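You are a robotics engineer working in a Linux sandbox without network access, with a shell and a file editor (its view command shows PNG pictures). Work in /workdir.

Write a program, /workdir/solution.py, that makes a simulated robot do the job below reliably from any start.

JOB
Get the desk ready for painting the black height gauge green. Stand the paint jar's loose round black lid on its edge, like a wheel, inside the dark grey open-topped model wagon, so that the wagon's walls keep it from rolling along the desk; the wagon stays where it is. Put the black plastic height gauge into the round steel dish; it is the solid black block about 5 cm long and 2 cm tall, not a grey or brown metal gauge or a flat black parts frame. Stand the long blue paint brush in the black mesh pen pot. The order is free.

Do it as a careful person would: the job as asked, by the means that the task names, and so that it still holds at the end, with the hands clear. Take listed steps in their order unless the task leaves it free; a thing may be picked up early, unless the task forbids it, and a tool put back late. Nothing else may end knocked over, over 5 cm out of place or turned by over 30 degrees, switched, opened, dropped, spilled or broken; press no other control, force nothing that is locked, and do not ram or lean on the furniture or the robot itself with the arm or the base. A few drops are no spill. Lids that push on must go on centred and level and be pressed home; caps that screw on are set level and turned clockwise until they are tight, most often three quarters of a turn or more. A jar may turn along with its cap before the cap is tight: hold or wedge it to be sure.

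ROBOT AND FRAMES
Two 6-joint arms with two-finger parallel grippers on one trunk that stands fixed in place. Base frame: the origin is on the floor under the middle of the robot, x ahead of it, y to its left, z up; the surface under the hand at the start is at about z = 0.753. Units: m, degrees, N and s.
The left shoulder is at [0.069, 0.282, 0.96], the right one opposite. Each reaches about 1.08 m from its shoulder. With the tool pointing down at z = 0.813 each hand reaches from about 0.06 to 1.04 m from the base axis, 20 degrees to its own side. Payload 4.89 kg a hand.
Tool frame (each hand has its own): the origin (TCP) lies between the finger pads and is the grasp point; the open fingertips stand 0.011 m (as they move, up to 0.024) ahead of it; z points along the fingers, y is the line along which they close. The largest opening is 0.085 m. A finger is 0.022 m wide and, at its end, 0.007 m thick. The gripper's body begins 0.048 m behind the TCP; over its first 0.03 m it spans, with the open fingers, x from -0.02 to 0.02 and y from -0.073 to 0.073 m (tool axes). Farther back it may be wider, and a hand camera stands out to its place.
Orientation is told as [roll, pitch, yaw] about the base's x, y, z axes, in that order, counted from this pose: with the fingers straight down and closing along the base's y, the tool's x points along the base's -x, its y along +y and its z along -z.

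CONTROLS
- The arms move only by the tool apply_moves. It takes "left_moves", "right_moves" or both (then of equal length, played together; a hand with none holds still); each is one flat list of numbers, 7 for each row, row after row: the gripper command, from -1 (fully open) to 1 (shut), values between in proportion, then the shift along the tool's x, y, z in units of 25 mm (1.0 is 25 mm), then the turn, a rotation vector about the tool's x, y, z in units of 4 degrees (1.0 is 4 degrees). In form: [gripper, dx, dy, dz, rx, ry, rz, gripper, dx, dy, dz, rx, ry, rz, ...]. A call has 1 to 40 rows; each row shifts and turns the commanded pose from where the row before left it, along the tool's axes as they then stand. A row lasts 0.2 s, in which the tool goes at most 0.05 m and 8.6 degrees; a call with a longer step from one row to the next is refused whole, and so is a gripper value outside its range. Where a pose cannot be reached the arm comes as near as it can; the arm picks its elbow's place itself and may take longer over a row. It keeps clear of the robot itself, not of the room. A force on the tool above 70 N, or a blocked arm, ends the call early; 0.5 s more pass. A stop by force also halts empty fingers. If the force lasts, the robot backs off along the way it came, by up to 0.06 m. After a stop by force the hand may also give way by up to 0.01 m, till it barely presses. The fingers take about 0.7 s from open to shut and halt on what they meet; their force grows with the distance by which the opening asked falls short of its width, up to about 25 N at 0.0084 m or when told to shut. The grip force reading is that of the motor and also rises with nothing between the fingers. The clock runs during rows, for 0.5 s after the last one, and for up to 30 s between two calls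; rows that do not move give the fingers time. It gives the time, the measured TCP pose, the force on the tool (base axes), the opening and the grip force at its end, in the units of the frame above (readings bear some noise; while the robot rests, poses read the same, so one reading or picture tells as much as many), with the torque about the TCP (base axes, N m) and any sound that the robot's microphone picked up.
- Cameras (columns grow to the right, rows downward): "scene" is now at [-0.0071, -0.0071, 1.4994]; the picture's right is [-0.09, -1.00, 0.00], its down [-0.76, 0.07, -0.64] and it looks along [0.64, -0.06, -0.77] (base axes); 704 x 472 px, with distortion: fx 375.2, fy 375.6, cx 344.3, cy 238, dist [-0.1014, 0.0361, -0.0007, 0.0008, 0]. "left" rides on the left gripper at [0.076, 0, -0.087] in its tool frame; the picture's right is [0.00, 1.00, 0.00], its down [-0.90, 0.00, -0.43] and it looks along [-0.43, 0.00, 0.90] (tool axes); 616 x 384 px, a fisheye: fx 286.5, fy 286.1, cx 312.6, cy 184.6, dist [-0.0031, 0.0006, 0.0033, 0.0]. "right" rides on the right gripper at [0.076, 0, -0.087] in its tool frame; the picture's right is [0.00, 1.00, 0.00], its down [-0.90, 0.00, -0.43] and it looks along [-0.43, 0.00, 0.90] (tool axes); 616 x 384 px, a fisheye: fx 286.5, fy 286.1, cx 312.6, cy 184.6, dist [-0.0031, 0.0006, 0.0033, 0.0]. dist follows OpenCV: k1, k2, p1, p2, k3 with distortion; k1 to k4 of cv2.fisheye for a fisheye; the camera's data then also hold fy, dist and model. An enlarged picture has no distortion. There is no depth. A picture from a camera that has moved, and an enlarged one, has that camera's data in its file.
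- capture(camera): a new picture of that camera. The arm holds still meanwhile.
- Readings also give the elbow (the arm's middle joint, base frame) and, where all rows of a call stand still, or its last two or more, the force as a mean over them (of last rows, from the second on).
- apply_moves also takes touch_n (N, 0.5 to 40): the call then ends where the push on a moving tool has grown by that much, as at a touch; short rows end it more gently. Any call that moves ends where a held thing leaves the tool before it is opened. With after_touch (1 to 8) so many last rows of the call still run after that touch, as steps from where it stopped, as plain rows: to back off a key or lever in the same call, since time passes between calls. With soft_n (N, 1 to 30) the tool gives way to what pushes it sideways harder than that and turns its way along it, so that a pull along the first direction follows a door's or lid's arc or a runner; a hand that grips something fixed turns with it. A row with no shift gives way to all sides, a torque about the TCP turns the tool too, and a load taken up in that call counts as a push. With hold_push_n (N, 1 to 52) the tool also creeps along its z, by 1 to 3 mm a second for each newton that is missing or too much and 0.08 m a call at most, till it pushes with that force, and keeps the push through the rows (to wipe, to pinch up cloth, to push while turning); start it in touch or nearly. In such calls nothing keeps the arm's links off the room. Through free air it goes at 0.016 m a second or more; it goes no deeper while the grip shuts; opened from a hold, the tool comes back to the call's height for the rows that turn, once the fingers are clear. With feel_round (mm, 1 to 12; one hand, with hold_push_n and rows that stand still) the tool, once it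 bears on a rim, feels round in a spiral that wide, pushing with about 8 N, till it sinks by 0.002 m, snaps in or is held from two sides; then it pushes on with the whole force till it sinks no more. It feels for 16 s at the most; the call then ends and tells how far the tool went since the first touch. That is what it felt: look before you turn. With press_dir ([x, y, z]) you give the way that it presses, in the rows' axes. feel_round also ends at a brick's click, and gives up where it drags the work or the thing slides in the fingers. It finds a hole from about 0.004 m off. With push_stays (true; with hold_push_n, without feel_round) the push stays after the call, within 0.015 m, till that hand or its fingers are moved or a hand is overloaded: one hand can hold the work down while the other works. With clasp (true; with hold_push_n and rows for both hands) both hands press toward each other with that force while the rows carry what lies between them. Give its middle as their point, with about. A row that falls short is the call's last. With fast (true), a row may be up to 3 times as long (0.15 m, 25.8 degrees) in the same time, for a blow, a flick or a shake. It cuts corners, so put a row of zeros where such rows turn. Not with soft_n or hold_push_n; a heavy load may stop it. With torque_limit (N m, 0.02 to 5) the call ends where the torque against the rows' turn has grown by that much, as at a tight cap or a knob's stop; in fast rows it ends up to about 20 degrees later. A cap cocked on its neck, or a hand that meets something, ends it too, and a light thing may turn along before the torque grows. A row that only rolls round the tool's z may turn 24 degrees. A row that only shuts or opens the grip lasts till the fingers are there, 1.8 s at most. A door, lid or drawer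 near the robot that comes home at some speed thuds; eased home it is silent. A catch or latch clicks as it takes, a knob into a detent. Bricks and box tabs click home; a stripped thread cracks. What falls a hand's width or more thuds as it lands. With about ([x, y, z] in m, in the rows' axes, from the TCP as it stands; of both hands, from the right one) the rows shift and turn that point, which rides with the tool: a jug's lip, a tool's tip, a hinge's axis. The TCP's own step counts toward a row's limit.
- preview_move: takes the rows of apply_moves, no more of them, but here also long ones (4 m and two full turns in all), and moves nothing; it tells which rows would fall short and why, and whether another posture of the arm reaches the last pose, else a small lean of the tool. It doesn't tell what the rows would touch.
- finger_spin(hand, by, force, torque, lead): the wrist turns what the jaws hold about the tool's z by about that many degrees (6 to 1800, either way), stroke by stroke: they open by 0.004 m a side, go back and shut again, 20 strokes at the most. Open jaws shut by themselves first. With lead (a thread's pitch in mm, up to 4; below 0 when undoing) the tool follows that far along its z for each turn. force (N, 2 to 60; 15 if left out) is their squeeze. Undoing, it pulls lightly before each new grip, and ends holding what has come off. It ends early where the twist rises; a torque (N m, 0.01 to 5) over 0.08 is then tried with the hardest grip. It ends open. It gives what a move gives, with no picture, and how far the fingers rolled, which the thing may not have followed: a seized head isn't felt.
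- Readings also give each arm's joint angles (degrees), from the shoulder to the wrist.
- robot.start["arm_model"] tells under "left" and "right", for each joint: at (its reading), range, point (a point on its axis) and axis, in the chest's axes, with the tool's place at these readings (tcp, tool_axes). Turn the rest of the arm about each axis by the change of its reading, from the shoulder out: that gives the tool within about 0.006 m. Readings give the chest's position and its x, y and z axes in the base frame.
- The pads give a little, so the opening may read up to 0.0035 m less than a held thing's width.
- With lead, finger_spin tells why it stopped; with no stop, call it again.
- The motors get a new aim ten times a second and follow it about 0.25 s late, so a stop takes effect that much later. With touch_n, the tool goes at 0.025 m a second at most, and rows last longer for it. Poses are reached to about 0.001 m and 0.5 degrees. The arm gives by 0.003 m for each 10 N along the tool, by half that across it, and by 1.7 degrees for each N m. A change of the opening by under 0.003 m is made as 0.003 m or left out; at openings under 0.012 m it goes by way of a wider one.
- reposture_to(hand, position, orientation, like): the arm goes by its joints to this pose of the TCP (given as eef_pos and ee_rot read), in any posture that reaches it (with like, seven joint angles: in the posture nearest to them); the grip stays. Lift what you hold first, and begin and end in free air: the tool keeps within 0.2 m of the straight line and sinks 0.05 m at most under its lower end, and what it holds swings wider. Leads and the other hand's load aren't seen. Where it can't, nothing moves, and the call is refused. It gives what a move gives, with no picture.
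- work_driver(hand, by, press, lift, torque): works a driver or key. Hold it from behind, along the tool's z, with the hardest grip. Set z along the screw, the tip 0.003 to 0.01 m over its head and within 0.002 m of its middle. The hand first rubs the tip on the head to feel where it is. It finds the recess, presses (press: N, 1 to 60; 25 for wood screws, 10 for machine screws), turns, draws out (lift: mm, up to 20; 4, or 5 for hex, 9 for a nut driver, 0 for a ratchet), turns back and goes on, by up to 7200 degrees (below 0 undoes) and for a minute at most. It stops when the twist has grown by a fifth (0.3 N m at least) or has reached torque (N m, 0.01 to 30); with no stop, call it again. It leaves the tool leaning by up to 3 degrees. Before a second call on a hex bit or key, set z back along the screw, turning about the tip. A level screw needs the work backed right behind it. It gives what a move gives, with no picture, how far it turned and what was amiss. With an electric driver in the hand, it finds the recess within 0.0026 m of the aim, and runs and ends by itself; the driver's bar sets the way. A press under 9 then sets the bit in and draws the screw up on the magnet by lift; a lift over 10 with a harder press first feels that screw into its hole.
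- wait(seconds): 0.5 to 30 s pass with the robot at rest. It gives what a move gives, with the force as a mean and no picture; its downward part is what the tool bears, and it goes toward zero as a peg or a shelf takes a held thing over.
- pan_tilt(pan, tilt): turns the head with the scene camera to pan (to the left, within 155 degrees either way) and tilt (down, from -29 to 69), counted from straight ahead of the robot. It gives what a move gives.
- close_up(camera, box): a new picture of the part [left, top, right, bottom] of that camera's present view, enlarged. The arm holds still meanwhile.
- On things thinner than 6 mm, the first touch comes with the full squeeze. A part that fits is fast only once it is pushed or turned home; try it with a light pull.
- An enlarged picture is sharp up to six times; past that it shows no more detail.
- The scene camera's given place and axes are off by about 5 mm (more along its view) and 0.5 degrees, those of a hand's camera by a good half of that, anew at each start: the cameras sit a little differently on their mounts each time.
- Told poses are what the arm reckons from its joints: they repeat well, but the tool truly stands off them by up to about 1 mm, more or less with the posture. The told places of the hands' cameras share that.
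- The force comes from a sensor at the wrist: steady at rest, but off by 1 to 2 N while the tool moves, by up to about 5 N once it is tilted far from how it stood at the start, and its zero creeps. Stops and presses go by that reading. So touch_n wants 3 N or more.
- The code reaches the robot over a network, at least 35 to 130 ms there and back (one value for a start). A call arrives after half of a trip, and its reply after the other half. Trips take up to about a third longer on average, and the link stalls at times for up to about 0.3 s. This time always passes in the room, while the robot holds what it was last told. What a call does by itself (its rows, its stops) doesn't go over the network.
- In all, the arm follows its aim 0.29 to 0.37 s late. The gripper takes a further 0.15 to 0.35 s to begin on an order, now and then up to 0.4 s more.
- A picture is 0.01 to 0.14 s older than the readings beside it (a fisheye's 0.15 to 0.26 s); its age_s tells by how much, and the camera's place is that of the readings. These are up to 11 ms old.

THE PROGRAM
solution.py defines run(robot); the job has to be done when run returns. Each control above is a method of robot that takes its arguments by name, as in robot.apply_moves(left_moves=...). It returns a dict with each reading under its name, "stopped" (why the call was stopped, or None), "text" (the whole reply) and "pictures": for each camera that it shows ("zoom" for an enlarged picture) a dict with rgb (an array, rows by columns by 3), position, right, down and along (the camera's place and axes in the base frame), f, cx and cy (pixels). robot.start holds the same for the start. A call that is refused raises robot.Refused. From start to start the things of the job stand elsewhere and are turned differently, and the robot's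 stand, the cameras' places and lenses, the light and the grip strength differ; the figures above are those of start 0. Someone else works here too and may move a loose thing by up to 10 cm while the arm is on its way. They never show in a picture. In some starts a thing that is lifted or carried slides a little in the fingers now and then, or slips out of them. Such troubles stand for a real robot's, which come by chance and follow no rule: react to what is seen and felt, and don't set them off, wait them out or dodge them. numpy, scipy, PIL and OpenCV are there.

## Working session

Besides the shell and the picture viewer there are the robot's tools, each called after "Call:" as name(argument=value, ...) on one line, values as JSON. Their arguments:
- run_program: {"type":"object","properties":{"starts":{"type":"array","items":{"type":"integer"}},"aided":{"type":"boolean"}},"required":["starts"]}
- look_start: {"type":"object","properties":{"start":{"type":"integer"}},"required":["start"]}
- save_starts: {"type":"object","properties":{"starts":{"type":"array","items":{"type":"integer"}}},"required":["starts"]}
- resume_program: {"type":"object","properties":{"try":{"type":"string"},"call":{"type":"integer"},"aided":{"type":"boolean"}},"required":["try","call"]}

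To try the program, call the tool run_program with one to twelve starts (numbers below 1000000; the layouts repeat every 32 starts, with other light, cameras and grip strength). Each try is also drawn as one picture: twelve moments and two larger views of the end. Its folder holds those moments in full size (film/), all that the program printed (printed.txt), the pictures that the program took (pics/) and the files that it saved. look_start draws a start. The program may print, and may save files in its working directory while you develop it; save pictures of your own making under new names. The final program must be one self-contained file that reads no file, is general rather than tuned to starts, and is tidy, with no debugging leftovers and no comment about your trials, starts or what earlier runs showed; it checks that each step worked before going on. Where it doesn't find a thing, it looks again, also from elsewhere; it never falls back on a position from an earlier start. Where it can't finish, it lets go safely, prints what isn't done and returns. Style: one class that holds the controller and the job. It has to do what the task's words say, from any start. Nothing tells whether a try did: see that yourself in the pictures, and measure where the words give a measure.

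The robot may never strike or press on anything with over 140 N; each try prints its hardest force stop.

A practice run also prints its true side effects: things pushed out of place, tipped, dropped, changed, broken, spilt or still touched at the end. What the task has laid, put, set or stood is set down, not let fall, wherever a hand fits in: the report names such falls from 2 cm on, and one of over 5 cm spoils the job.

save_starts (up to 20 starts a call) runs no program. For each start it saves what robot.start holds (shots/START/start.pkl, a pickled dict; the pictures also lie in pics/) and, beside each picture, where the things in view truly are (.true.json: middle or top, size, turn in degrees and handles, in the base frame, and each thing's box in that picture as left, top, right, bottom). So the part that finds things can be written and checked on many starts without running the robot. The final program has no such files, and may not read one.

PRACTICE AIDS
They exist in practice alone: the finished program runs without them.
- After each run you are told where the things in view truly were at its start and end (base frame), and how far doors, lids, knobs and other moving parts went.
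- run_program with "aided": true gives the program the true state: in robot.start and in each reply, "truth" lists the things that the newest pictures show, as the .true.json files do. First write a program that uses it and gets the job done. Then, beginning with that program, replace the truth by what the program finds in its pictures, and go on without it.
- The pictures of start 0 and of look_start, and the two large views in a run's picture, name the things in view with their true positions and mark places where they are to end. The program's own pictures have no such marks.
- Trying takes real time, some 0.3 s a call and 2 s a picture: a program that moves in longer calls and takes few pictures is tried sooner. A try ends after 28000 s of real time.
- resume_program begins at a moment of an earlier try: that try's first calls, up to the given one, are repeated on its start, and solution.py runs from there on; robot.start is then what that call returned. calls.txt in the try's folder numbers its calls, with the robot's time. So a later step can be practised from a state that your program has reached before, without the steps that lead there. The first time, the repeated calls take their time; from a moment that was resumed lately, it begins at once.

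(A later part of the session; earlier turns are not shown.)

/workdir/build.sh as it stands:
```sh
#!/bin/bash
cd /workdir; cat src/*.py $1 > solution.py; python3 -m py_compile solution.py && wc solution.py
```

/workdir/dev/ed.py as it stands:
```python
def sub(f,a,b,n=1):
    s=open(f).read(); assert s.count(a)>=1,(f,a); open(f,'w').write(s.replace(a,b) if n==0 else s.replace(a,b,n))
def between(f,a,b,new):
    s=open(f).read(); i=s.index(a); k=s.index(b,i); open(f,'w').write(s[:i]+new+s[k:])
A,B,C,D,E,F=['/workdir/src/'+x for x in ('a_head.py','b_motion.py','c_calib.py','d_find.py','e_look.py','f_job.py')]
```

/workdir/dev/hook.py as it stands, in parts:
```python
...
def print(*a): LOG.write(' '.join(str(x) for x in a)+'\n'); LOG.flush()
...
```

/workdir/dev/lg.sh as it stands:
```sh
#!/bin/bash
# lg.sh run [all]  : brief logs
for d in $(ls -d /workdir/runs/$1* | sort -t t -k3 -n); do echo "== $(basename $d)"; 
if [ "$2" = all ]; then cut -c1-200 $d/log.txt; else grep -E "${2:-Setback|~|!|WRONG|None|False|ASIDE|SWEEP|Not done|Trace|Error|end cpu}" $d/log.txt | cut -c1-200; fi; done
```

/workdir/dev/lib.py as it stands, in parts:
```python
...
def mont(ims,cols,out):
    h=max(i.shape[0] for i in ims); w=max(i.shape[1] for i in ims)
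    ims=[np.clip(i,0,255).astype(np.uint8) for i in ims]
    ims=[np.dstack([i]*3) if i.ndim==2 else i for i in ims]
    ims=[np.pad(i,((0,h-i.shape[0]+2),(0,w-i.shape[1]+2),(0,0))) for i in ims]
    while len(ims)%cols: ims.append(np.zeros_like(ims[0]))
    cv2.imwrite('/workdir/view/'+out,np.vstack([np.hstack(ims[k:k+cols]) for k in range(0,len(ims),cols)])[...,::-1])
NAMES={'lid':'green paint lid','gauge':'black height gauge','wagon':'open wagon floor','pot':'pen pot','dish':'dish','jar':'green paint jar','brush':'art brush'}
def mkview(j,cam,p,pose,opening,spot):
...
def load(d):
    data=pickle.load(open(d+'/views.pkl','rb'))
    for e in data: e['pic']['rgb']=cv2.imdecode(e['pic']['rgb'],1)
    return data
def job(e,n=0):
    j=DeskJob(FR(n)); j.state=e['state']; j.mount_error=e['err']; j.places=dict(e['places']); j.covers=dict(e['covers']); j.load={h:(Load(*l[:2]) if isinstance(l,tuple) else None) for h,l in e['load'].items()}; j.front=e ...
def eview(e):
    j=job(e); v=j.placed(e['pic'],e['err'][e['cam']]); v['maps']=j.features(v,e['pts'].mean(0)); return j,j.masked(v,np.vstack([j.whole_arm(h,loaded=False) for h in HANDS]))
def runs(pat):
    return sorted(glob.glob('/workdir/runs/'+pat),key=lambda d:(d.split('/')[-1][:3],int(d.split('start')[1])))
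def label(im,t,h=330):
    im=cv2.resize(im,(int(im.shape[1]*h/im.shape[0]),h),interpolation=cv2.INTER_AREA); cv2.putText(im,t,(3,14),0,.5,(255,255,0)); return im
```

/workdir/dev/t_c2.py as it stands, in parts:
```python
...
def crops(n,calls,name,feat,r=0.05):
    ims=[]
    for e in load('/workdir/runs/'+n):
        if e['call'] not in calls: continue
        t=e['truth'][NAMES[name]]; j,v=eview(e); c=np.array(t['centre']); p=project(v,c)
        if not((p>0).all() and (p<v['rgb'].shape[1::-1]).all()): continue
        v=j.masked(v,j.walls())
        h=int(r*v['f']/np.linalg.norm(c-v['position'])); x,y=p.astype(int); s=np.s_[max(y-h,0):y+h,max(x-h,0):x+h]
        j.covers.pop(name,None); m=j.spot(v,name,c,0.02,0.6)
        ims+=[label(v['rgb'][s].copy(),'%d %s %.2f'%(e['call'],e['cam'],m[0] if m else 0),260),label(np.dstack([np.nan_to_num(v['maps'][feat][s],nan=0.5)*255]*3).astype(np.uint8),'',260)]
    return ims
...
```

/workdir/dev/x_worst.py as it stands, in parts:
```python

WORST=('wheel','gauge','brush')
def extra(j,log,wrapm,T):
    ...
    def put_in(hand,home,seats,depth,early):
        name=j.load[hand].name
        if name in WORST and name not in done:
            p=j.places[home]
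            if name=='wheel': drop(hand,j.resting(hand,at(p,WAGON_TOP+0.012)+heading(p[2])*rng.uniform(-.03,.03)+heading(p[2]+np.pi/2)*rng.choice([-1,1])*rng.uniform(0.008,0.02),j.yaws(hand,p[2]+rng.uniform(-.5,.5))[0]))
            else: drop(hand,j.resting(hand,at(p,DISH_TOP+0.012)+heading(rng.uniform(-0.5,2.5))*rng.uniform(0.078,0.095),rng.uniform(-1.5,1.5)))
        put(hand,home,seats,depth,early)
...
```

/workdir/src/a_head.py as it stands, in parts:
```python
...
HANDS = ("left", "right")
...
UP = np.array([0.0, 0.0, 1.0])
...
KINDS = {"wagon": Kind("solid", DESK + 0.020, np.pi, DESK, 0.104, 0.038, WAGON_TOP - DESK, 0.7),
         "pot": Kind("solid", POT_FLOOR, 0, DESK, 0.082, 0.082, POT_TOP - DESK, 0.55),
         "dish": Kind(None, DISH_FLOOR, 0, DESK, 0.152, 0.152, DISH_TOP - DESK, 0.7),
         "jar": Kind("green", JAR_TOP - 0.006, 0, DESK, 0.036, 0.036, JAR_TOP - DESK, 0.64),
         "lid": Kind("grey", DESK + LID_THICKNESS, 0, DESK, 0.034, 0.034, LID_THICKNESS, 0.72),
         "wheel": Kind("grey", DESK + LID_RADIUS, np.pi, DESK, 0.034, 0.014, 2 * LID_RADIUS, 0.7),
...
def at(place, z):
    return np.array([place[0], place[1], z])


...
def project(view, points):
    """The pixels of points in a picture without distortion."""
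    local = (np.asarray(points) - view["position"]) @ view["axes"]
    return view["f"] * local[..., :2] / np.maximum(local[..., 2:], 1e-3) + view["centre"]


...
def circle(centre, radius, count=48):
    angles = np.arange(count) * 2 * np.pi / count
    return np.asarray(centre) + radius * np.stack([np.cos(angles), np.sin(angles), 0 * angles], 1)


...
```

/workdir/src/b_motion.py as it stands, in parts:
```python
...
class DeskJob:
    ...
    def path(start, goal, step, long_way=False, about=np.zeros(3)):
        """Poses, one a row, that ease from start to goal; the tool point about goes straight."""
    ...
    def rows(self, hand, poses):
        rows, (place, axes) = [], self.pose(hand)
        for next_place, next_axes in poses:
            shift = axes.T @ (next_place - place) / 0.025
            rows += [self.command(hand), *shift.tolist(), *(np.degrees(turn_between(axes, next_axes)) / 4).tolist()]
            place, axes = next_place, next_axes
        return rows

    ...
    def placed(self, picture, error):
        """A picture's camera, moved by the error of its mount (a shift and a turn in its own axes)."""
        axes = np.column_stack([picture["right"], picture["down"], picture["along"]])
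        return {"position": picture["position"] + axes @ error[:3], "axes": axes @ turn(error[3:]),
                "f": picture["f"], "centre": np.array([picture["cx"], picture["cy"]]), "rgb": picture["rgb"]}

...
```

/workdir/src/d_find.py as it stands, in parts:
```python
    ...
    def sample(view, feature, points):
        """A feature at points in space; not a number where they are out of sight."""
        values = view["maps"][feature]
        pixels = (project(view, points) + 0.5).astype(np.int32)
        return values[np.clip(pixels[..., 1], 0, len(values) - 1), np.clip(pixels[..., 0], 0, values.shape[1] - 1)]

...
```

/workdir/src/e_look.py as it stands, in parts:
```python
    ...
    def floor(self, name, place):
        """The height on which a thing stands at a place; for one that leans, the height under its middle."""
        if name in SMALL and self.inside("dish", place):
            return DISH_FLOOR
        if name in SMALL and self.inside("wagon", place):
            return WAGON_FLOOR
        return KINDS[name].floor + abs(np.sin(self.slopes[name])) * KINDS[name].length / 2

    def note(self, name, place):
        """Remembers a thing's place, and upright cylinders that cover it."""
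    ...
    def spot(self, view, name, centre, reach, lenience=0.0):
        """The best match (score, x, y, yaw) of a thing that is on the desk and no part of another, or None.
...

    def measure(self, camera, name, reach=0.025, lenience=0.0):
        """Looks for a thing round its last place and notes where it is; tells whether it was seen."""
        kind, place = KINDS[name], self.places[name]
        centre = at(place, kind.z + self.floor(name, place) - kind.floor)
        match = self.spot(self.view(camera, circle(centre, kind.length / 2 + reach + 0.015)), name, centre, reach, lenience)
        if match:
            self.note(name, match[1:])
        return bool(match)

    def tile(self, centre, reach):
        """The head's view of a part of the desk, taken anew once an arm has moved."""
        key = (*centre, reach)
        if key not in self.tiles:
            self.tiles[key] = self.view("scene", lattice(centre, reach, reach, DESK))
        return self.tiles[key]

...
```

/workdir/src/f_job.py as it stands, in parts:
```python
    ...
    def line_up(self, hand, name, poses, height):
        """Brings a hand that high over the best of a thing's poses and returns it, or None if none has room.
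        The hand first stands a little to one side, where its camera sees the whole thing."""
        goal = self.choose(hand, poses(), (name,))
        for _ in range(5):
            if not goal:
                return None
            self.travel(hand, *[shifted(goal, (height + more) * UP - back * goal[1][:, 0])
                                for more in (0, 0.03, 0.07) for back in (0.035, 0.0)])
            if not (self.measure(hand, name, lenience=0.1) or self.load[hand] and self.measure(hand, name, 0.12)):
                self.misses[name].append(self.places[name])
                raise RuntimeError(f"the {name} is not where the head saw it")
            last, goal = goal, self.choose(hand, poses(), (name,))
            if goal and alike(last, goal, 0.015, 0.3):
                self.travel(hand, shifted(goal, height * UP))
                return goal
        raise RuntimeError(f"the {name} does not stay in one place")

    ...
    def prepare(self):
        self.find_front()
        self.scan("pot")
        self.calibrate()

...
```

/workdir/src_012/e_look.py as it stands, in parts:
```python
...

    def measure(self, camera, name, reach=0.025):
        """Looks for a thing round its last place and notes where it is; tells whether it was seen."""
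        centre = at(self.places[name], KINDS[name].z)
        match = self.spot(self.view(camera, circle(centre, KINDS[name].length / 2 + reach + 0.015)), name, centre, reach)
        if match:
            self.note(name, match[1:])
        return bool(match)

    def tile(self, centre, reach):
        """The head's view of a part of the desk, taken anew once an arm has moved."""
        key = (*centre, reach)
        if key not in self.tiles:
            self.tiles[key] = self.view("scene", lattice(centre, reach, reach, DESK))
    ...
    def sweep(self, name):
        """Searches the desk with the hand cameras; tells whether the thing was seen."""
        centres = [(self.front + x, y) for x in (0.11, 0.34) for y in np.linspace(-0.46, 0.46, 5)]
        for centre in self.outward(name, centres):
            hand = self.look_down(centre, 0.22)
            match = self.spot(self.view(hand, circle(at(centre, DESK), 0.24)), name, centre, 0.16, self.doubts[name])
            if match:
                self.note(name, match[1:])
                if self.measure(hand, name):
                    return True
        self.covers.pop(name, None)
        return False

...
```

View /workdir/view/s.png

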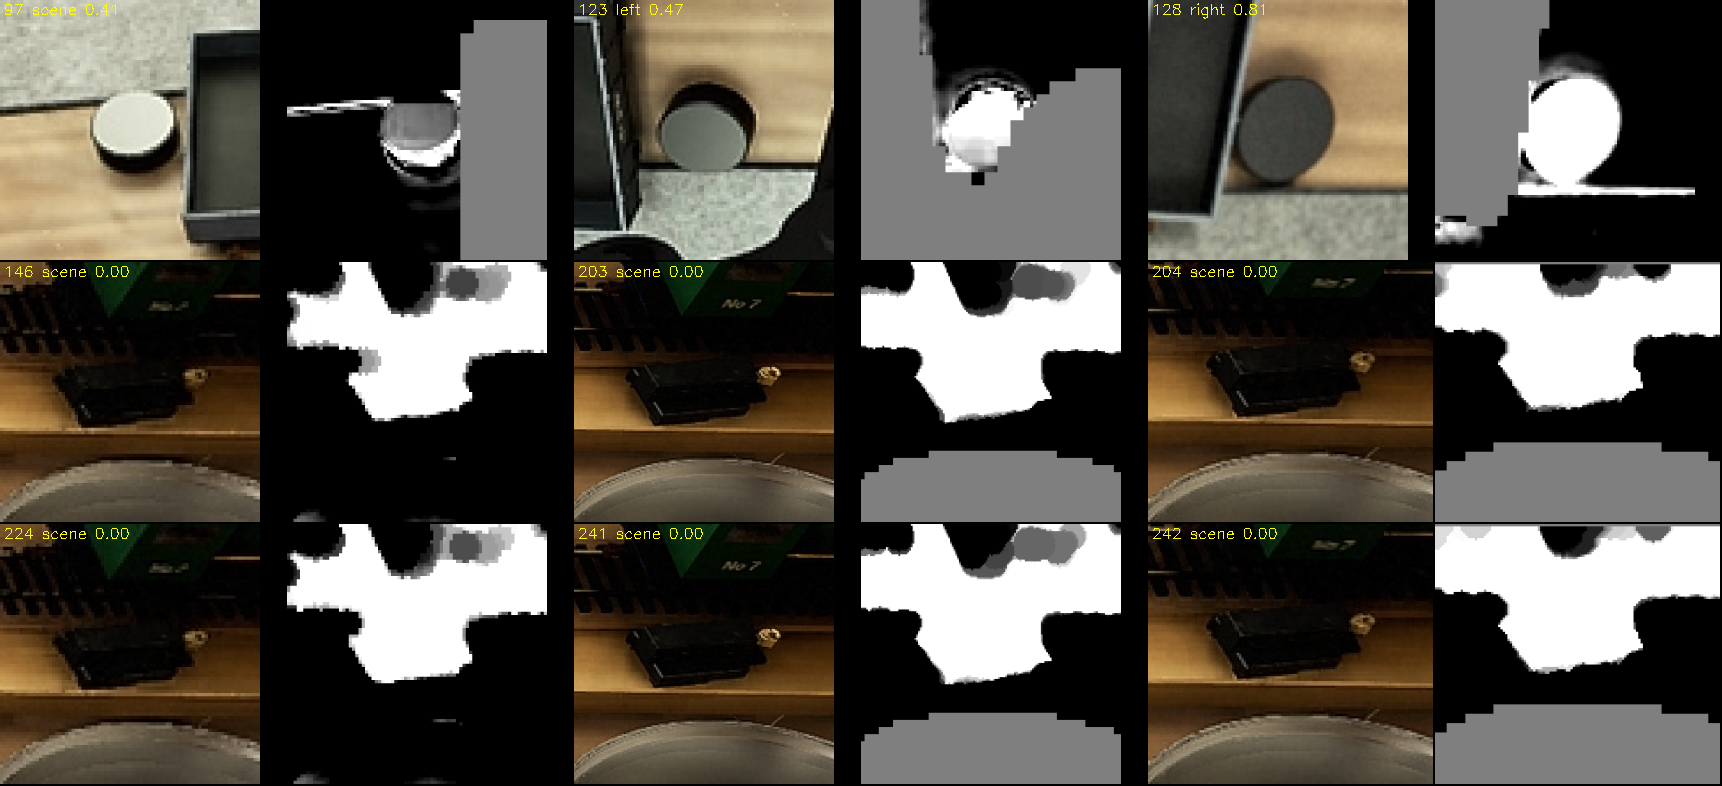

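```bash
cd /workdir/dev && cat > mk_lid.py <<'EOF'
from lib import *
# collect views that show the lid flat on the desk
out=[]
for d in runs('0*_start*'):
    if not os.path.exists(d+'/views.pkl'): continue
    try: data=load(d)
    except Exception as x: continue
    seen=set()
    for e in data:
        t=e['truth'].get('green paint lid')
        if not t or t['centre'][2]>0.757 or t['centre'][2]<0.75 or any(e['load'].values()) or 'calibrate' in e['stack'] : continue
        j=job(e); v=j.placed(e['pic'],e['err'][e['cam']]); c=np.array(t['centre']); p=project(v,c)
        if not((p>20).all() and (p<np.array(v['rgb'].shape[1::-1])-20).all()): continue
        key=(e['cam'],tuple(np.round(c,2)),tuple(np.round(v['position'],1)),'tile' in e['stack'])
        if key in seen or ('front' not in e) or 'find_front' in e['stack'] or not np.any(e['err']['left']): continue
        seen.add(key); out.append((d.split('/')[-1].replace('start',''),e))
pickle.dump(out,open('lidviews.pkl','wb')); print(len(out))
EOF
python3 mk_lid.py; cat > t_l6.py <<'EOF'
from lib import *
L=pickle.load(open('lidviews.pkl','rb')); rows=[]
for n,e in L:
    j,v=eview(e); c=np.array(e['truth']['green paint lid']['centre'])
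    if np.isnan(j.sample(v,'light',circle(c,0.018))).mean()>0.25: continue
    j.covers.pop('lid',None); m=j.spot(v,'lid',c,0.012,0.9)
    top=np.nanmedian(j.sample(v,'light',circle(c+0.0055*UP,0.008))); gr=np.nanmedian(j.sample(v,'light',circle(c,0.035)))
    p=project(v,c); h=int(0.035*v['f']/np.linalg.norm(c-v['position'])); x,y=p.astype(int); s=np.s_[max(y-h,0):y+h,max(x-h,0):x+h]
    rows.append((m[0] if m else 0,top-gr,n,e['call'],e['cam'],cv2.resize(v['rgb'][s],(150,150))))
rows.sort(key=lambda r:r[0]); print(len(rows),np.round(np.percentile([r[0] for r in rows],[5,10,25,50]),2))
mont([label(r[5],'%s %s %.2f'%(r[2],r[4][0],r[0]),150) for r in rows[:30]],10,'s.png')
print(np.round([r[1] for r in rows[:30]],1))
EOF
python3 t_l6.py
```

```text
Traceback (most recent call last):
  File "/workdir/dev/mk_lid.py", line 11, in <module>
    if not t or t['centre'][2]>0.757 or t['centre'][2]<0.75 or any(e['load'].values()) or 'calibrate' in e['stack'] : continue
                                                               ~~~^^^^^^^^^^^^^^^^^^^^
ValueError: The truth value of an array with more than one element is ambiguous. Use a.any() or a.all()
Traceback (most recent call last):
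  File "/workdir/dev/t_l6.py", line 2, in <module>
    L=pickle.load(open('lidviews.pkl','rb')); rows=[]
                  ~~~~^^^^^^^^^^^^^^^^^^^^^
FileNotFoundError: [Errno 2] No such file or directory: 'lidviews.pkl'
```

View /workdir/view/s.png

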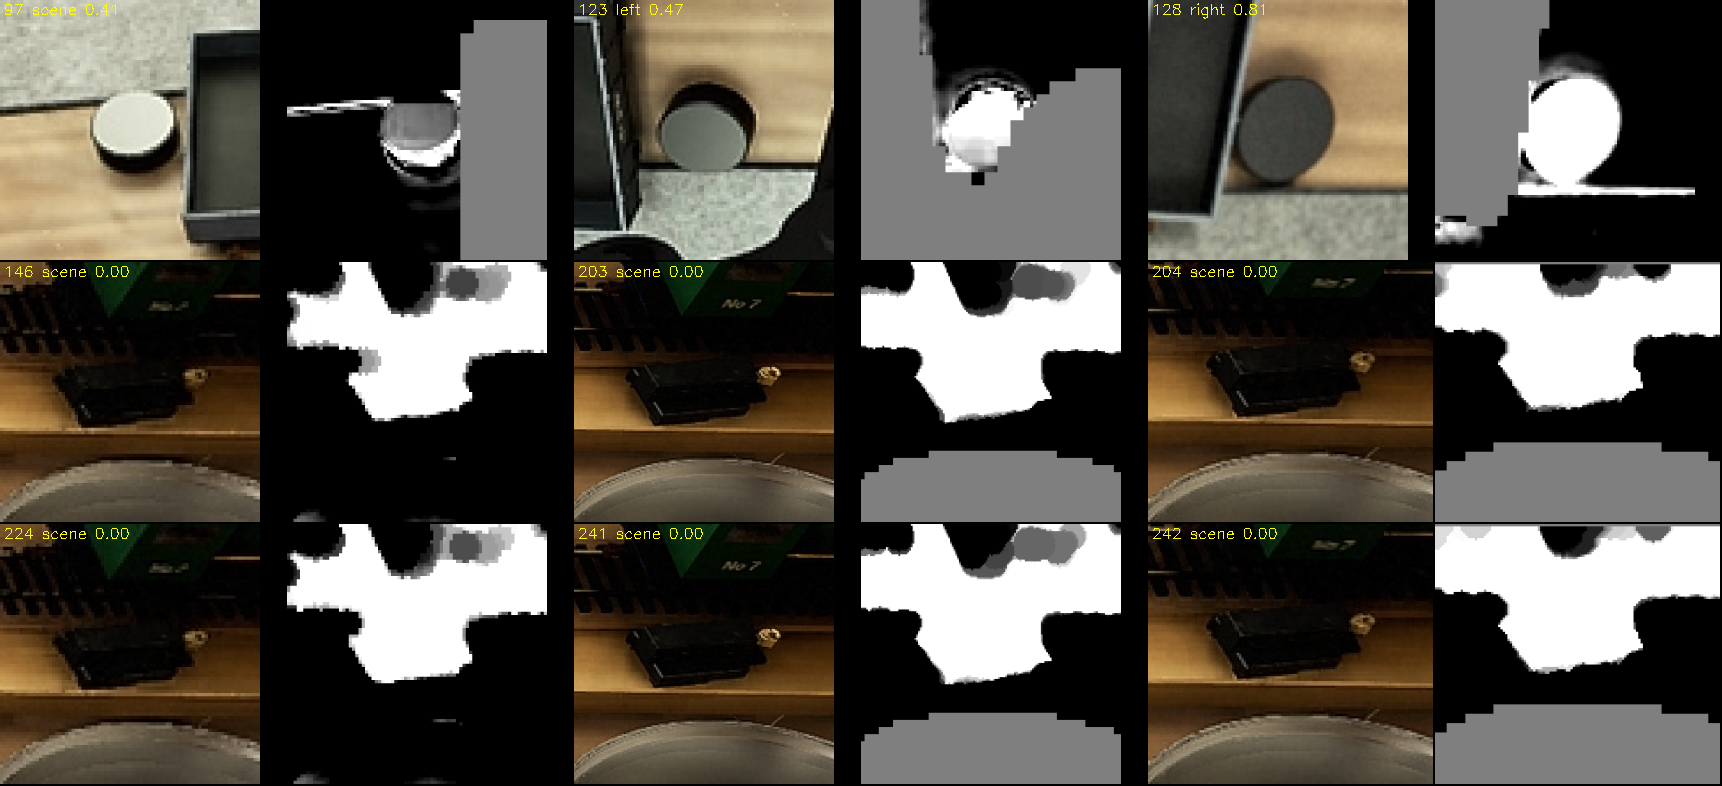

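```bash
cd /workdir/dev && sed -i "s/any(e\['load'\].values())/any(l is not None for l in e['load'].values())/; s/ or ('front' not in e)//" mk_lid.py && python3 mk_lid.py && python3 t_l6.py
```

```text
159
152 [0.74 0.88 0.92 0.95]
[ 0.2  0.2 -1.1 -0.6 -1.8 -0.6 -0.9 -0.7 -0.7 -0.7 -0.8 -1.  -0.8 -0.7 -0.8 -0.8 -0.7 -1.1 -0.1 -0.8 -0.8 -0.5 -0.7 -0.7 -0.7 -0.7 -0.4 -0.1 -0.6 -0.7]
```

View /workdir/view/s.png

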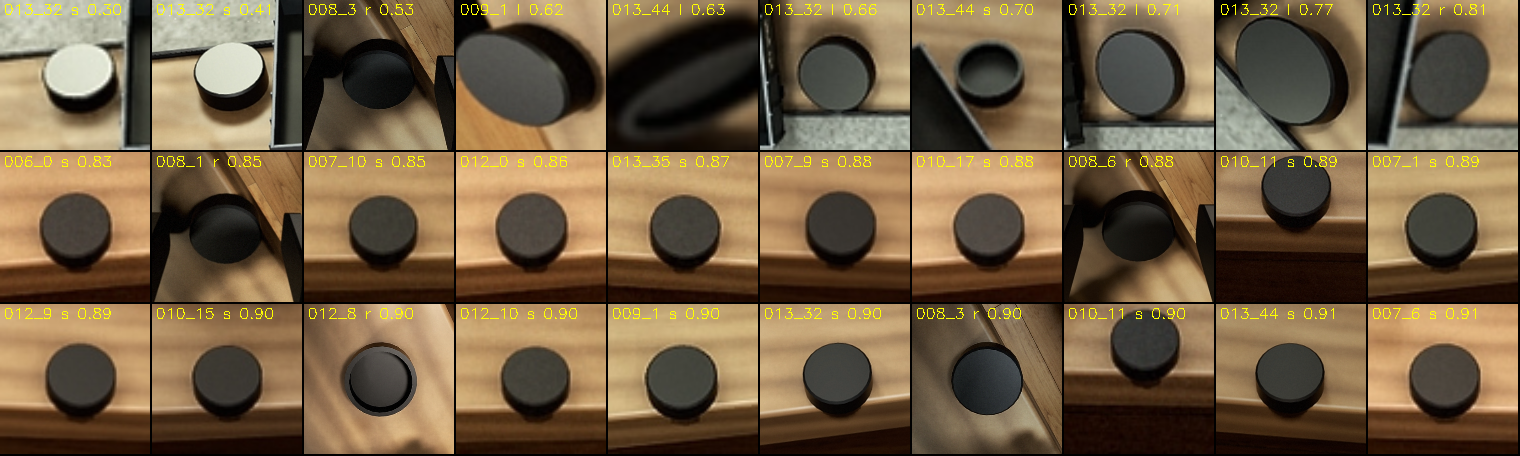

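```bash
cd /workdir && cat > /tmp/e3.py <<'EOF'
exec(open('/workdir/dev/ed.py').read())
between(E,'    def measure(self','    def tile','''    def measure(self, camera, name, reach=0.025):
        """Looks for a thing round its last place and notes where it is; tells whether it was seen.
        A hand sees what is right under it in its own shadow, so it makes do with a poorer match."""
        kind, place = KINDS[name], self.places[name]
        centre = at(place, kind.z + self.floor(name, place) - kind.floor)
        view = self.view(camera, circle(centre, kind.length / 2 + reach + 0.015))
        match = self.spot(view, name, centre, reach, lenience=0.1 if camera in HANDS and reach < 0.05 else 0.0)
        if match:
            self.note(name, match[1:])
        return bool(match)

''')
sub(F,"self.measure(hand, name, lenience=0.1)","self.measure(hand, name)")
W='/workdir/dev/x_worst.py'
sub(W,"WORST=('wheel','gauge','brush')","WORST=('wheel','brush')")
sub(W,"rng.uniform(0.008,0.02)","rng.uniform(0.006,0.016)")
EOF
python3 /tmp/e3.py && ./build.sh "dev/hook.py dev/x_worst.py"
```

```text
 1508  9609 84002 solution.py
```

Call:
run_program(starts=[33,35,36,39,41,47], aided=true)

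```text
start 33: the program ran to its end; ended at 379 s after 287 calls; force stops 0; side effects: none; picture: runs/014_start33/film.png
truly, at the start (base frame, m): green paint lid middle [0.382, 0.0, 0.755], turned -90.0 degrees; open wagon floor top [0.552, 0.168, 0.765], turned -1.0 degrees; black height gauge middle [0.822, -0.244, 0.763], turned -67.0 degrees; dish top [0.548, -0.388, 0.764], turned 46.0 degrees; art brush middle [0.44, 0.25, 0.755], turned 0.0 degrees; pen pot middle [0.448, 0.32, 0.799], turned -23.0 degrees; open wagon middle [0.552, 0.168, 0.767], turned -1.0 degrees; tweezers middle [0.703, 0.234, 0.757], turned -58.0 degrees; tweezers leg middle [0.705, 0.239, 0.757], turned to -0.0 degrees (shut 0.0, open 5.0); green paint jar middle [0.436, 0.063, 0.77], turned -59.0 degrees; cross screwdriver middle [0.82, 0.41, 0.765], turned -4.0 degrees; steel parts dish middle [0.548, -0.388, 0.771], turned 46.0 degrees; desk lamp head middle [0.966, 0.179, 1.17], turned to -0.0 degrees (shut -25.0, open 50.0); small screwdriver middle [0.74, 0.555, 0.754], turned 28.0 degrees; pencil middle [0.86, 0.375, 0.754], turned 1.0 degrees
truly, at the end (base frame, m): green paint lid middle [0.529, 0.171, 0.778], turned -66.0 degrees; open wagon floor top [0.552, 0.168, 0.765], turned -1.0 degrees; black height gauge middle [0.548, -0.358, 0.774], turned -1.0 degrees; dish top [0.548, -0.388, 0.764], turned 46.0 degrees; art brush middle [0.452, 0.29, 0.847], turned -82.0 degrees; pen pot middle [0.448, 0.32, 0.799], turned -23.0 degrees
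truly, parts that move: tweezers leg turns from 0 (shut) to 5 (open) degrees: -0 at the start, -0 to -0 on the way, -0 at the end; desk lamp head turns from -25 (shut) to 50 (open) degrees: -0 at the start, -0 to -0 on the way, -0 at the end; keyboard forward arrow key slides from 0 (shut) to 4 (open) mm: -0 at the start, -0 to -0 on the way, -0 at the end; keyboard down arrow key slides from 0 (shut) to 4 (open) mm: -0 at the start, -0 to -0 on the way, -0 at the end; keyboard back arrow key slides from 0 (shut) to 4 (open) mm: -0 at the start, -0 to -0 on the way, -0 at the end; keyboard second ctrl key slides from 0 (shut) to 4 (open) mm: -0 at the start, -0 to -0 on the way, -0 at the end; keyboard up arrow key slides from 0 (shut) to 4 (open) mm: -0 at the start, -0 to -0 on the way, -0 at the end; keyboard menu key slides from 0 (shut) to 4 (open) mm: -0 at the start, -0 to -0 on the way, -0 at the end

start 35: the program ran to its end; ended at 565 s after 449 calls; force stops 0; side effects: none; picture: runs/014_start35/film.png
truly, at the start (base frame, m): green paint lid middle [0.382, 0.0, 0.755], turned -90.0 degrees; open wagon floor top [0.497, 0.074, 0.765], turned 23.0 degrees; black height gauge middle [0.662, -0.202, 0.763], turned 107.0 degrees; dish top [0.485, -0.323, 0.764], turned -55.0 degrees; art brush middle [0.441, 0.188, 0.755], turned -25.0 degrees; pen pot middle [0.599, 0.448, 0.799], turned -29.0 degrees; green paint jar middle [0.555, -0.136, 0.77], turned 136.0 degrees; steel parts dish middle [0.485, -0.323, 0.771], turned -55.0 degrees; open wagon middle [0.497, 0.074, 0.767], turned 23.0 degrees; tweezers middle [0.703, 0.234, 0.757], turned -58.0 degrees; tweezers leg middle [0.705, 0.239, 0.757], turned to -0.0 degrees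 (shut 0.0, open 5.0); desk lamp head middle [0.966, 0.179, 1.17], turned to -0.0 degrees (shut -25.0, open 50.0)
truly, at the end (base frame, m): green paint lid middle [0.488, 0.068, 0.778], turned 73.0 degrees; open wagon floor top [0.497, 0.074, 0.765], turned 23.0 degrees; black height gauge middle [0.457, -0.316, 0.774], turned 76.0 degrees; dish top [0.485, -0.323, 0.764], turned -55.0 degrees; art brush middle [0.601, 0.417, 0.847], turned -78.0 degrees; pen pot middle [0.599, 0.448, 0.799], turned -29.0 degrees; steel parts dish middle [0.485, -0.323, 0.771], turned -55.0 degrees
truly, parts that move: tweezers leg turns from 0 (shut) to 5 (open) degrees: -0 at the start, -0 to -0 on the way, -0 at the end; desk lamp head turns from -25 (shut) to 50 (open) degrees: -0 at the start, -0 to -0 on the way, -0 at the end; model shunter axle turns from 0 (shut) to 360 (open) degrees: 0 at the start, 0 to 0 on the way, 0 at the end; keyboard back arrow key slides from 0 (shut) to 4 (open) mm: -0 at the start, -0 to -0 on the way, -0 at the end; keyboard down arrow key slides from 0 (shut) to 4 (open) mm: -0 at the start, -0 to -0 on the way, -0 at the end; keyboard second ctrl key slides from 0 (shut) to 4 (open) mm: -0 at the start, -0 to -0 on the way, -0 at the end; keyboard forward arrow key slides from 0 (shut) to 4 (open) mm: -0 at the start, -0 to -0 on the way, -0 at the end; keyboard menu key slides from 0 (shut) to 4 (open) mm: -0 at the start, -0 to -0 on the way, -0 at the end

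start 36: the program ran to its end; ended at 409 s after 305 calls; force stops 0; side effects: none; picture: runs/014_start36/film.png
truly, at the start (base frame, m): green paint lid middle [0.332, -0.05, 0.755], turned -90.0 degrees; open wagon floor top [0.462, -0.093, 0.765], turned -60.0 degrees; black height gauge middle [0.615, -0.205, 0.763], turned 61.0 degrees; dish top [0.503, -0.529, 0.764], turned -14.0 degrees; art brush middle [0.354, 0.354, 0.755], turned -72.0 degrees; pen pot middle [0.562, 0.433, 0.799], turned -13.0 degrees; tweezers middle [0.653, 0.184, 0.757], turned -58.0 degrees; tweezers leg middle [0.655, 0.189, 0.757], turned to -0.0 degrees (shut 0.0, open 5.0); cross screwdriver middle [0.77, 0.36, 0.765], turned -4.0 degrees; desk lamp head middle [0.916, 0.129, 1.17], turned to -0.0 degrees (shut -25.0, open 50.0); pencil middle [0.81, 0.325, 0.754], turned 1.0 degrees; small screwdriver middle [0.69, 0.505, 0.754], turned 28.0 degrees; blister pack middle [0.793, 0.069, 0.756], turned -96.0 degrees; rubber stamp middle [0.535, 0.59, 0.788], turned -90.0 degrees; green paint jar middle [0.564, -0.03, 0.77], turned 126.0 degrees
truly, at the end (base frame, m): green paint lid middle [0.464, -0.096, 0.781], turned 120.0 degrees; open wagon floor top [0.465, -0.098, 0.765], turned -59.0 degrees; black height gauge middle [0.529, -0.514, 0.774], turned 105.0 degrees; dish top [0.503, -0.529, 0.764], turned -14.0 degrees; art brush middle [0.571, 0.405, 0.846], turned -71.0 degrees; pen pot middle [0.562, 0.433, 0.799], turned -13.0 degrees
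truly, parts that move: tweezers leg turns from 0 (shut) to 5 (open) degrees: -0 at the start, -0 to -0 on the way, -0 at the end; desk lamp head turns from -25 (shut) to 50 (open) degrees: -0 at the start, -0 to -0 on the way, -0 at the end; speed knob turns from 0 (shut) to 270 (open) degrees: 0 at the start, 0 to 0 on the way, 0 at the end; direction slider slides from 0 (shut) to 18 (open) mm: 18 at the start, 18 to 18 on the way, 18 at the end; throttle power key slides from 0 (shut) to 2 (open) mm: -0 at the start, -0 to -0 on the way, -0 at the end; keyboard forward arrow key slides from 0 (shut) to 4 (open) mm: -0 at the start, -0 to -0 on the way, -0 at the end; keyboard down arrow key slides from 0 (shut) to 4 (open) mm: -0 at the start, -0 to -0 on the way, -0 at the end; keyboard back arrow key slides from 0 (shut) to 4 (open) mm: -0 at the start, -0 to -0 on the way, -0 at the end

start 39: the program ran to its end; ended at 384 s after 312 calls; force stops 0; side effects: none; picture: runs/014_start39/film.png
truly, at the start (base frame, m): green paint lid middle [0.432, 0.05, 0.755], turned -90.0 degrees; open wagon floor top [0.613, 0.12, 0.765], turned -172.0 degrees; black height gauge middle [0.774, -0.186, 0.763], turned 34.0 degrees; dish top [0.499, -0.392, 0.764], turned -55.0 degrees; art brush middle [0.512, 0.13, 0.755], turned -86.0 degrees; pen pot middle [0.625, 0.413, 0.799], turned -25.0 degrees; green paint jar middle [0.468, -0.143, 0.77], turned -43.0 degrees; steel parts dish middle [0.499, -0.392, 0.771], turned -55.0 degrees; sprue offcut middle [0.494, -0.406, 0.765], turned -20.0 degrees; open wagon middle [0.613, 0.12, 0.767], turned -172.0 degrees; model shunter middle [0.76, -0.485, 0.794], turned -90.0 degrees; tweezers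 middle [0.753, 0.284, 0.757], turned -58.0 degrees; tweezers leg middle [0.755, 0.289, 0.757], turned to -0.0 degrees (shut 0.0, open 5.0)
truly, at the end (base frame, m): green paint lid middle [0.603, 0.119, 0.781], turned 9.0 degrees; open wagon floor top [0.605, 0.119, 0.765], turned -172.0 degrees; black height gauge middle [0.469, -0.384, 0.774], turned 75.0 degrees; dish top [0.499, -0.392, 0.764], turned -55.0 degrees; art brush middle [0.627, 0.383, 0.847], turned -81.0 degrees; pen pot middle [0.625, 0.413, 0.799], turned -25.0 degrees; sprue offcut middle [0.494, -0.406, 0.765], turned -20.0 degrees; steel parts dish middle [0.499, -0.392, 0.771], turned -55.0 degrees
truly, parts that move: tweezers leg turns from 0 (shut) to 5 (open) degrees: -0 at the start, -0 to -0 on the way, -0 at the end; keyboard second ctrl key slides from 0 (shut) to 4 (open) mm: -0 at the start, -0 to -0 on the way, -0 at the end; keyboard back arrow key slides from 0 (shut) to 4 (open) mm: -0 at the start, -0 to -0 on the way, -0 at the end; keyboard menu key slides from 0 (shut) to 4 (open) mm: -0 at the start, -0 to -0 on the way, -0 at the end; keyboard down arrow key slides from 0 (shut) to 4 (open) mm: -0 at the start, -0 to -0 on the way, -0 at the end; keyboard forward arrow key slides from 0 (shut) to 4 (open) mm: -0 at the start, -0 to -0 on the way, -0 at the end; keyboard fn key slides from 0 (shut) to 4 (open) mm: -0 at the start, -0 to -0 on the way, -0 at the end; keyboard second alt key slides from 0 (shut) to 4 (open) mm: -0 at the start, -0 to -0 on the way, -0 at the end

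start 41: the program ran to its end; ended at 295 s after 231 calls; force stops 0; side effects: none; picture: runs/014_start41/film.png
truly, at the start (base frame, m): green paint lid middle [0.382, 0.0, 0.755], turned -90.0 degrees; open wagon floor top [0.489, 0.135, 0.765], turned -56.0 degrees; black height gauge middle [0.741, -0.146, 0.763], turned -27.0 degrees; dish top [0.499, -0.442, 0.764], turned 145.0 degrees; art brush middle [0.444, 0.378, 0.755], turned 4.0 degrees; pen pot middle [0.617, 0.422, 0.799], turned 83.0 degrees; tweezers middle [0.703, 0.234, 0.757], turned -58.0 degrees; tweezers leg middle [0.705, 0.239, 0.757], turned to -0.0 degrees (shut 0.0, open 5.0); green paint jar middle [0.602, -0.091, 0.77], turned 60.0 degrees; open wagon middle [0.489, 0.135, 0.767], turned -56.0 degrees; small screwdriver middle [0.74, 0.555, 0.754], turned 28.0 degrees; rubber stamp middle [0.585, 0.64, 0.788], turned -90.0 degrees; cross screwdriver middle [0.82, 0.41, 0.765], turned -4.0 degrees; steel parts dish middle [0.499, -0.442, 0.771], turned 145.0 degrees
truly, at the end (base frame, m): green paint lid middle [0.496, 0.128, 0.778], turned -115.0 degrees; open wagon floor top [0.489, 0.135, 0.765], turned -56.0 degrees; black height gauge middle [0.472, -0.45, 0.774], turned -75.0 degrees; dish top [0.499, -0.442, 0.764], turned 145.0 degrees; art brush middle [0.619, 0.392, 0.847], turned -82.0 degrees; pen pot middle [0.617, 0.422, 0.799], turned 83.0 degrees; steel parts dish middle [0.499, -0.442, 0.771], turned 145.0 degrees
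truly, parts that move: tweezers leg turns from 0 (shut) to 5 (open) degrees: -0 at the start, -0 to -0 on the way, -0 at the end; keyboard fn key slides from 0 (shut) to 4 (open) mm: -0 at the start, -0 to -0 on the way, -0 at the end; keyboard second alt key slides from 0 (shut) to 4 (open) mm: -0 at the start, -0 to -0 on the way, -0 at the end; keyboard menu key slides from 0 (shut) to 4 (open) mm: -0 at the start, -0 to -0 on the way, -0 at the end; keyboard second ctrl key slides from 0 (shut) to 4 (open) mm: -0 at the start, -0 to -0 on the way, -0 at the end; keyboard back arrow key slides from 0 (shut) to 4 (open) mm: -0 at the start, -0 to -0 on the way, -0 at the end; speed knob turns from 0 (shut) to 270 (open) degrees: 0 at the start, 0 to 0 on the way, 0 at the end; direction slider slides from 0 (shut) to 18 (open) mm: 18 at the start, 18 to 18 on the way, 18 at the end

start 47: the program ran to its end; ended at 360 s after 270 calls; force stops 0; side effects: none; picture: runs/014_start47/film.png
truly, at the start (base frame, m): green paint lid middle [0.382, 0.0, 0.755], turned -90.0 degrees; open wagon floor top [0.46, 0.005, 0.765], turned 54.0 degrees; black height gauge middle [0.791, -0.179, 0.763], turned 178.0 degrees; dish top [0.48, -0.501, 0.764], turned 133.0 degrees; art brush middle [0.615, 0.343, 0.755], turned -175.0 degrees; pen pot middle [0.57, 0.179, 0.799], turned -96.0 degrees; tweezers middle [0.703, 0.234, 0.757], turned -58.0 degrees; green paint jar middle [0.499, -0.315, 0.77], turned -174.0 degrees; tweezers leg middle [0.705, 0.239, 0.757], turned to -0.0 degrees (shut 0.0, open 5.0); open wagon middle [0.46, 0.005, 0.767], turned 54.0 degrees; sprue offcut middle [0.483, -0.487, 0.765], turned 168.0 degrees; desk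 lamp head middle [0.966, 0.179, 1.17], turned to -0.0 degrees (shut -25.0, open 50.0); steel parts dish middle [0.48, -0.501, 0.771], turned 133.0 degrees; sprue offcut middle [0.478, -0.517, 0.765], turned 153.0 degrees
truly, at the end (base frame, m): green paint lid middle [0.45, -0.009, 0.781], turned 54.0 degrees; open wagon floor top [0.455, -0.001, 0.765], turned 54.0 degrees; black height gauge middle [0.448, -0.501, 0.774], turned 90.0 degrees; dish top [0.48, -0.501, 0.764], turned 133.0 degrees; art brush middle [0.567, 0.15, 0.846], turned -96.0 degrees; pen pot middle [0.57, 0.179, 0.799], turned -96.0 degrees; sprue offcut middle [0.483, -0.487, 0.765], turned 168.0 degrees; green paint jar middle [0.499, -0.315, 0.77], turned -174.0 degrees
truly, parts that move: tweezers leg turns from 0 (shut) to 5 (open) degrees: -0 at the start, -0 to -0 on the way, -0 at the end; desk lamp head turns from -25 (shut) to 50 (open) degrees: -0 at the start, -0 to -0 on the way, -0 at the end; keyboard fn key slides from 0 (shut) to 4 (open) mm: -0 at the start, -0 to -0 on the way, -0 at the end; keyboard menu key slides from 0 (shut) to 4 (open) mm: -0 at the start, -0 to -0 on the way, -0 at the end; keyboard second alt key slides from 0 (shut) to 4 (open) mm: -0 at the start, -0 to -0 on the way, -0 at the end; keyboard second ctrl key slides from 0 (shut) to 4 (open) mm: -0 at the start, -0 to -0 on the way, -0 at the end; keyboard slash key slides from 0 (shut) to 4 (open) mm: -0 at the start, -0 to -0 on the way, -0 at the end; keyboard back arrow key slides from 0 (shut) to 4 (open) mm: -0 at the start, -0 to -0 on the way, -0 at the end
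```

```bash
cd /workdir; dev/lg.sh 014 "DROP|FREE|SLOPE|Setback|!|WRONG|ASIDE|SWEEP|Not done|Trace|Error|~ truth.*(lid|wagon)|check (lid|brush)|end cpu" | grep -v "forced drop" | cut -c1-150
```

```text
== 014_start33
[74 93s] DROP wheel [0.522 0.157 0.833]
[96 117s] check lid 2 True [0.528, 0.171, 0.778] 32
Setback: the gauge is not where the head saw it.
Setback: the brush lies too tight to be gripped near its bristles.
[169 204s] ASIDE left
[189 234s] check brush 2 False [0.566, 0.346, 0.755] 0
[193 237s] SLOPE 0 [0.566 0.347 1.558] [0.566, 0.346, 0.755] 90.0
[210 267s] DROP brush [0.482 0.18  0.886]
[227 285s] check brush 2 False [0.496, 0.171, 0.755] 36
[231 288s] SLOPE 0 [0.495 0.169 4.786] [0.496, 0.171, 0.755] -86.0
[259 334s] check brush 1 True [0.452, 0.29, 0.847] 55
[260 334s] check lid 1 False [0.529, 0.171, 0.778] 32
[266 349s] check lid 2 False [0.529, 0.171, 0.778] 32
[268 349s] check brush 1 True [0.452, 0.29, 0.847] 55
[279 364s] check lid 2 True [0.529, 0.171, 0.778] 32
[280 364s] check lid 1 False [0.529, 0.171, 0.778] 32
[285 378s] check lid 2 True [0.529, 0.171, 0.778] 32
[287 378s] check brush 1 True [0.452, 0.29, 0.847] 55
[287 378s] end cpu 40 [([0.529, 0.171, 0.778], 32), ([0.548, -0.358, 0.774], 0), ([0.452, 0.29, 0.847], 55)]
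== 014_start35
[9 5s] see scene pot 0.87 (0.607 0.459 0) err +7.5 +11.3 +0 WRONG
[74 98s] DROP wheel [0.484 0.081 0.834]
[96 123s] check lid 2 False [0.488, 0.068, 0.778] 149
[114 123s] SWEEP lid
[159 191s] SWEEP wheel
[188 229s] see left wheel 0.71 (0.456 0.180 155) err -31.8 +112.4 +82 WRONG
Setback: the lid is not to be seen.
[264 330s] DROP brush [0.658 0.319 0.884]
[283 351s] check brush 2 False [0.631, 0.313, 0.757] 126
[287 355s] SLOPE 4 [0.631 0.314 5.29 ] [0.631, 0.313, 0.757] -56.0
[315 409s] check brush 1 True [0.601, 0.417, 0.847] 111
[322 420s] check lid 2 False [0.488, 0.068, 0.778] 149
[324 420s] check brush 1 True [0.601, 0.417, 0.847] 111
[335 431s] check lid 2 False [0.488, 0.068, 0.778] 149
[353 431s] SWEEP lid
[398 497s] SWEEP wheel
Setback: the lid is not to be seen.
[447 564s] check lid 2 False [0.488, 0.068, 0.778] 149
[449 564s] check brush 1 True [0.601, 0.417, 0.847] 111
Not done: the lid is not in the wagon.
[449 564s] end cpu 71 [([0.488, 0.068, 0.778], 149), ([0.457, -0.316, 0.774], 0), ([0.601, 0.417, 0.847], 111)]
== 014_start36
[9 5s] see scene pot 1.01 (0.555 0.422 0) err -7.3 -11.2 +0 WRONG
[87 107s] DROP wheel [ 0.45  -0.093  0.833]
[123 141s] check lid 2 False [0.461, -0.086, 0.778] 148
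[123 141s] FREE [ 0.459 -0.086  2.106] [0.461, -0.086, 0.778]
   ~ truth 135 free_lid>take>grip green paint lid [0.461, -0.086, 0.778] -> [0.464, -0.093, 0.778] 71.0 149
   ~ truth 135 free_lid>take>grip open wagon floor [0.462, -0.093, 0.765] -> [0.465, -0.098, 0.765] -59.0 None
[137 167s] ASIDE right
[183 251s] check lid 1 True [0.464, -0.096, 0.781] 90
[252 333s] DROP brush [0.542 0.31  0.886]
[270 352s] check brush 2 False [0.508, 0.32, 0.755] 36
[274 355s] SLOPE 0 [0.51  0.319 4.863] [0.508, 0.32, 0.755] -81.0
[302 407s] check brush 1 True [0.571, 0.405, 0.846] 56
[303 407s] check lid 1 True [0.464, -0.096, 0.781] 90
[305 407s] check brush 1 True [0.571, 0.405, 0.846] 56
[305 407s] end cpu 45 [([0.464, -0.096, 0.781], 90), ([0.529, -0.514, 0.774], 0), ([0.571, 0.405, 0.846], 56)]
== 014_start39
[90 99s] DROP wheel [0.622 0.135 0.833]
[126 128s] check lid 2 False [0.625, 0.119, 0.778] 148
[126 128s] FREE [0.622 0.121 0.139] [0.625, 0.119, 0.778]
   ~ truth 138 free_lid>take>grip green paint lid [0.624, 0.119, 0.778] -> [0.615, 0.118, 0.778] 67.0 149
   ~ truth 138 free_lid>take>grip open wagon floor [0.612, 0.12, 0.765] -> [0.605, 0.119, 0.765] -172.0 None
[140 151s] ASIDE left
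[186 230s] check lid 1 True [0.603, 0.119, 0.781] 90
[256 304s] DROP brush [0.692 0.267 0.886]
[267 314s] see scene brush 0.82 (0.729 0.368 263) err +59.8 +54.2 -32 WRONG
[274 323s] check brush 2 False [0.669, 0.314, 0.811] 32
[278 326s] SLOPE -28 [0.669 0.314 5.136] [0.669, 0.314, 0.811] -65.0
[282 338s] see left brush 0.84 (0.660 0.339 298) err -8.7 +25.1 +3 WRONG
[285 340s] see left brush 0.86 (0.665 0.327 295) err -4.4 +12.6 +0 WRONG
[309 383s] check brush 1 True [0.627, 0.383, 0.847] 54
[310 383s] check lid 1 True [0.603, 0.119, 0.781] 90
[312 383s] check brush 1 True [0.627, 0.383, 0.847] 54
[312 383s] end cpu 46 [([0.603, 0.119, 0.781], 90), ([0.469, -0.384, 0.774], 0), ([0.627, 0.383, 0.847], 54)]
== 014_start41
[76 99s] DROP wheel [0.485 0.121 0.834]
[99 124s] check lid 2 True [0.496, 0.128, 0.778] 31
Setback: the gauge is not where the head saw it.
[178 224s] DROP brush [0.625 0.281 0.885]
[196 244s] check brush 2 False [0.616, 0.275, 0.753] 144
[200 247s] SLOPE 0 [0.617 0.274 4.567] [0.616, 0.275, 0.753] -98.0
[228 294s] check brush 1 True [0.619, 0.392, 0.847] 117
[229 294s] check lid 1 True [0.496, 0.128, 0.778] 31
[231 294s] check brush 1 True [0.619, 0.392, 0.847] 117
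[231 294s] end cpu 32 [([0.496, 0.128, 0.778], 31), ([0.472, -0.45, 0.774], 0), ([0.619, 0.392, 0.847], 117)]
== 014_start47
[77 96s] DROP wheel [0.458 0.023 0.834]
[99 119s] check lid 2 False [0.465, 0.008, 0.778] 148
[99 119s] FREE [0.461 0.008 0.946] [0.465, 0.008, 0.778]
   ~ truth 111 free_lid>take>grip open wagon floor [0.46, 0.005, 0.765] -> [0.455, -0.001, 0.765] 54.0 None
[113 142s] ASIDE left
[162 221s] check lid 1 True [0.45, -0.009, 0.781] 90
[217 291s] DROP brush [0.541 0.038 0.885]
[235 310s] check brush 2 False [0.539, 0.027, 0.755] 0
[239 314s] SLOPE 0 [0.54  0.027 4.539] [0.539, 0.027, 0.755] -101.0
[267 358s] check brush 1 True [0.567, 0.15, 0.846] 53
[268 358s] check lid 1 True [0.45, -0.009, 0.781] 90
[270 358s] check brush 1 True [0.567, 0.15, 0.846] 53
[270 358s] end cpu 32 [([0.45, -0.009, 0.781], 90), ([0.448, -0.501, 0.774], 0), ([0.567, 0.15, 0.846], 53)]
```

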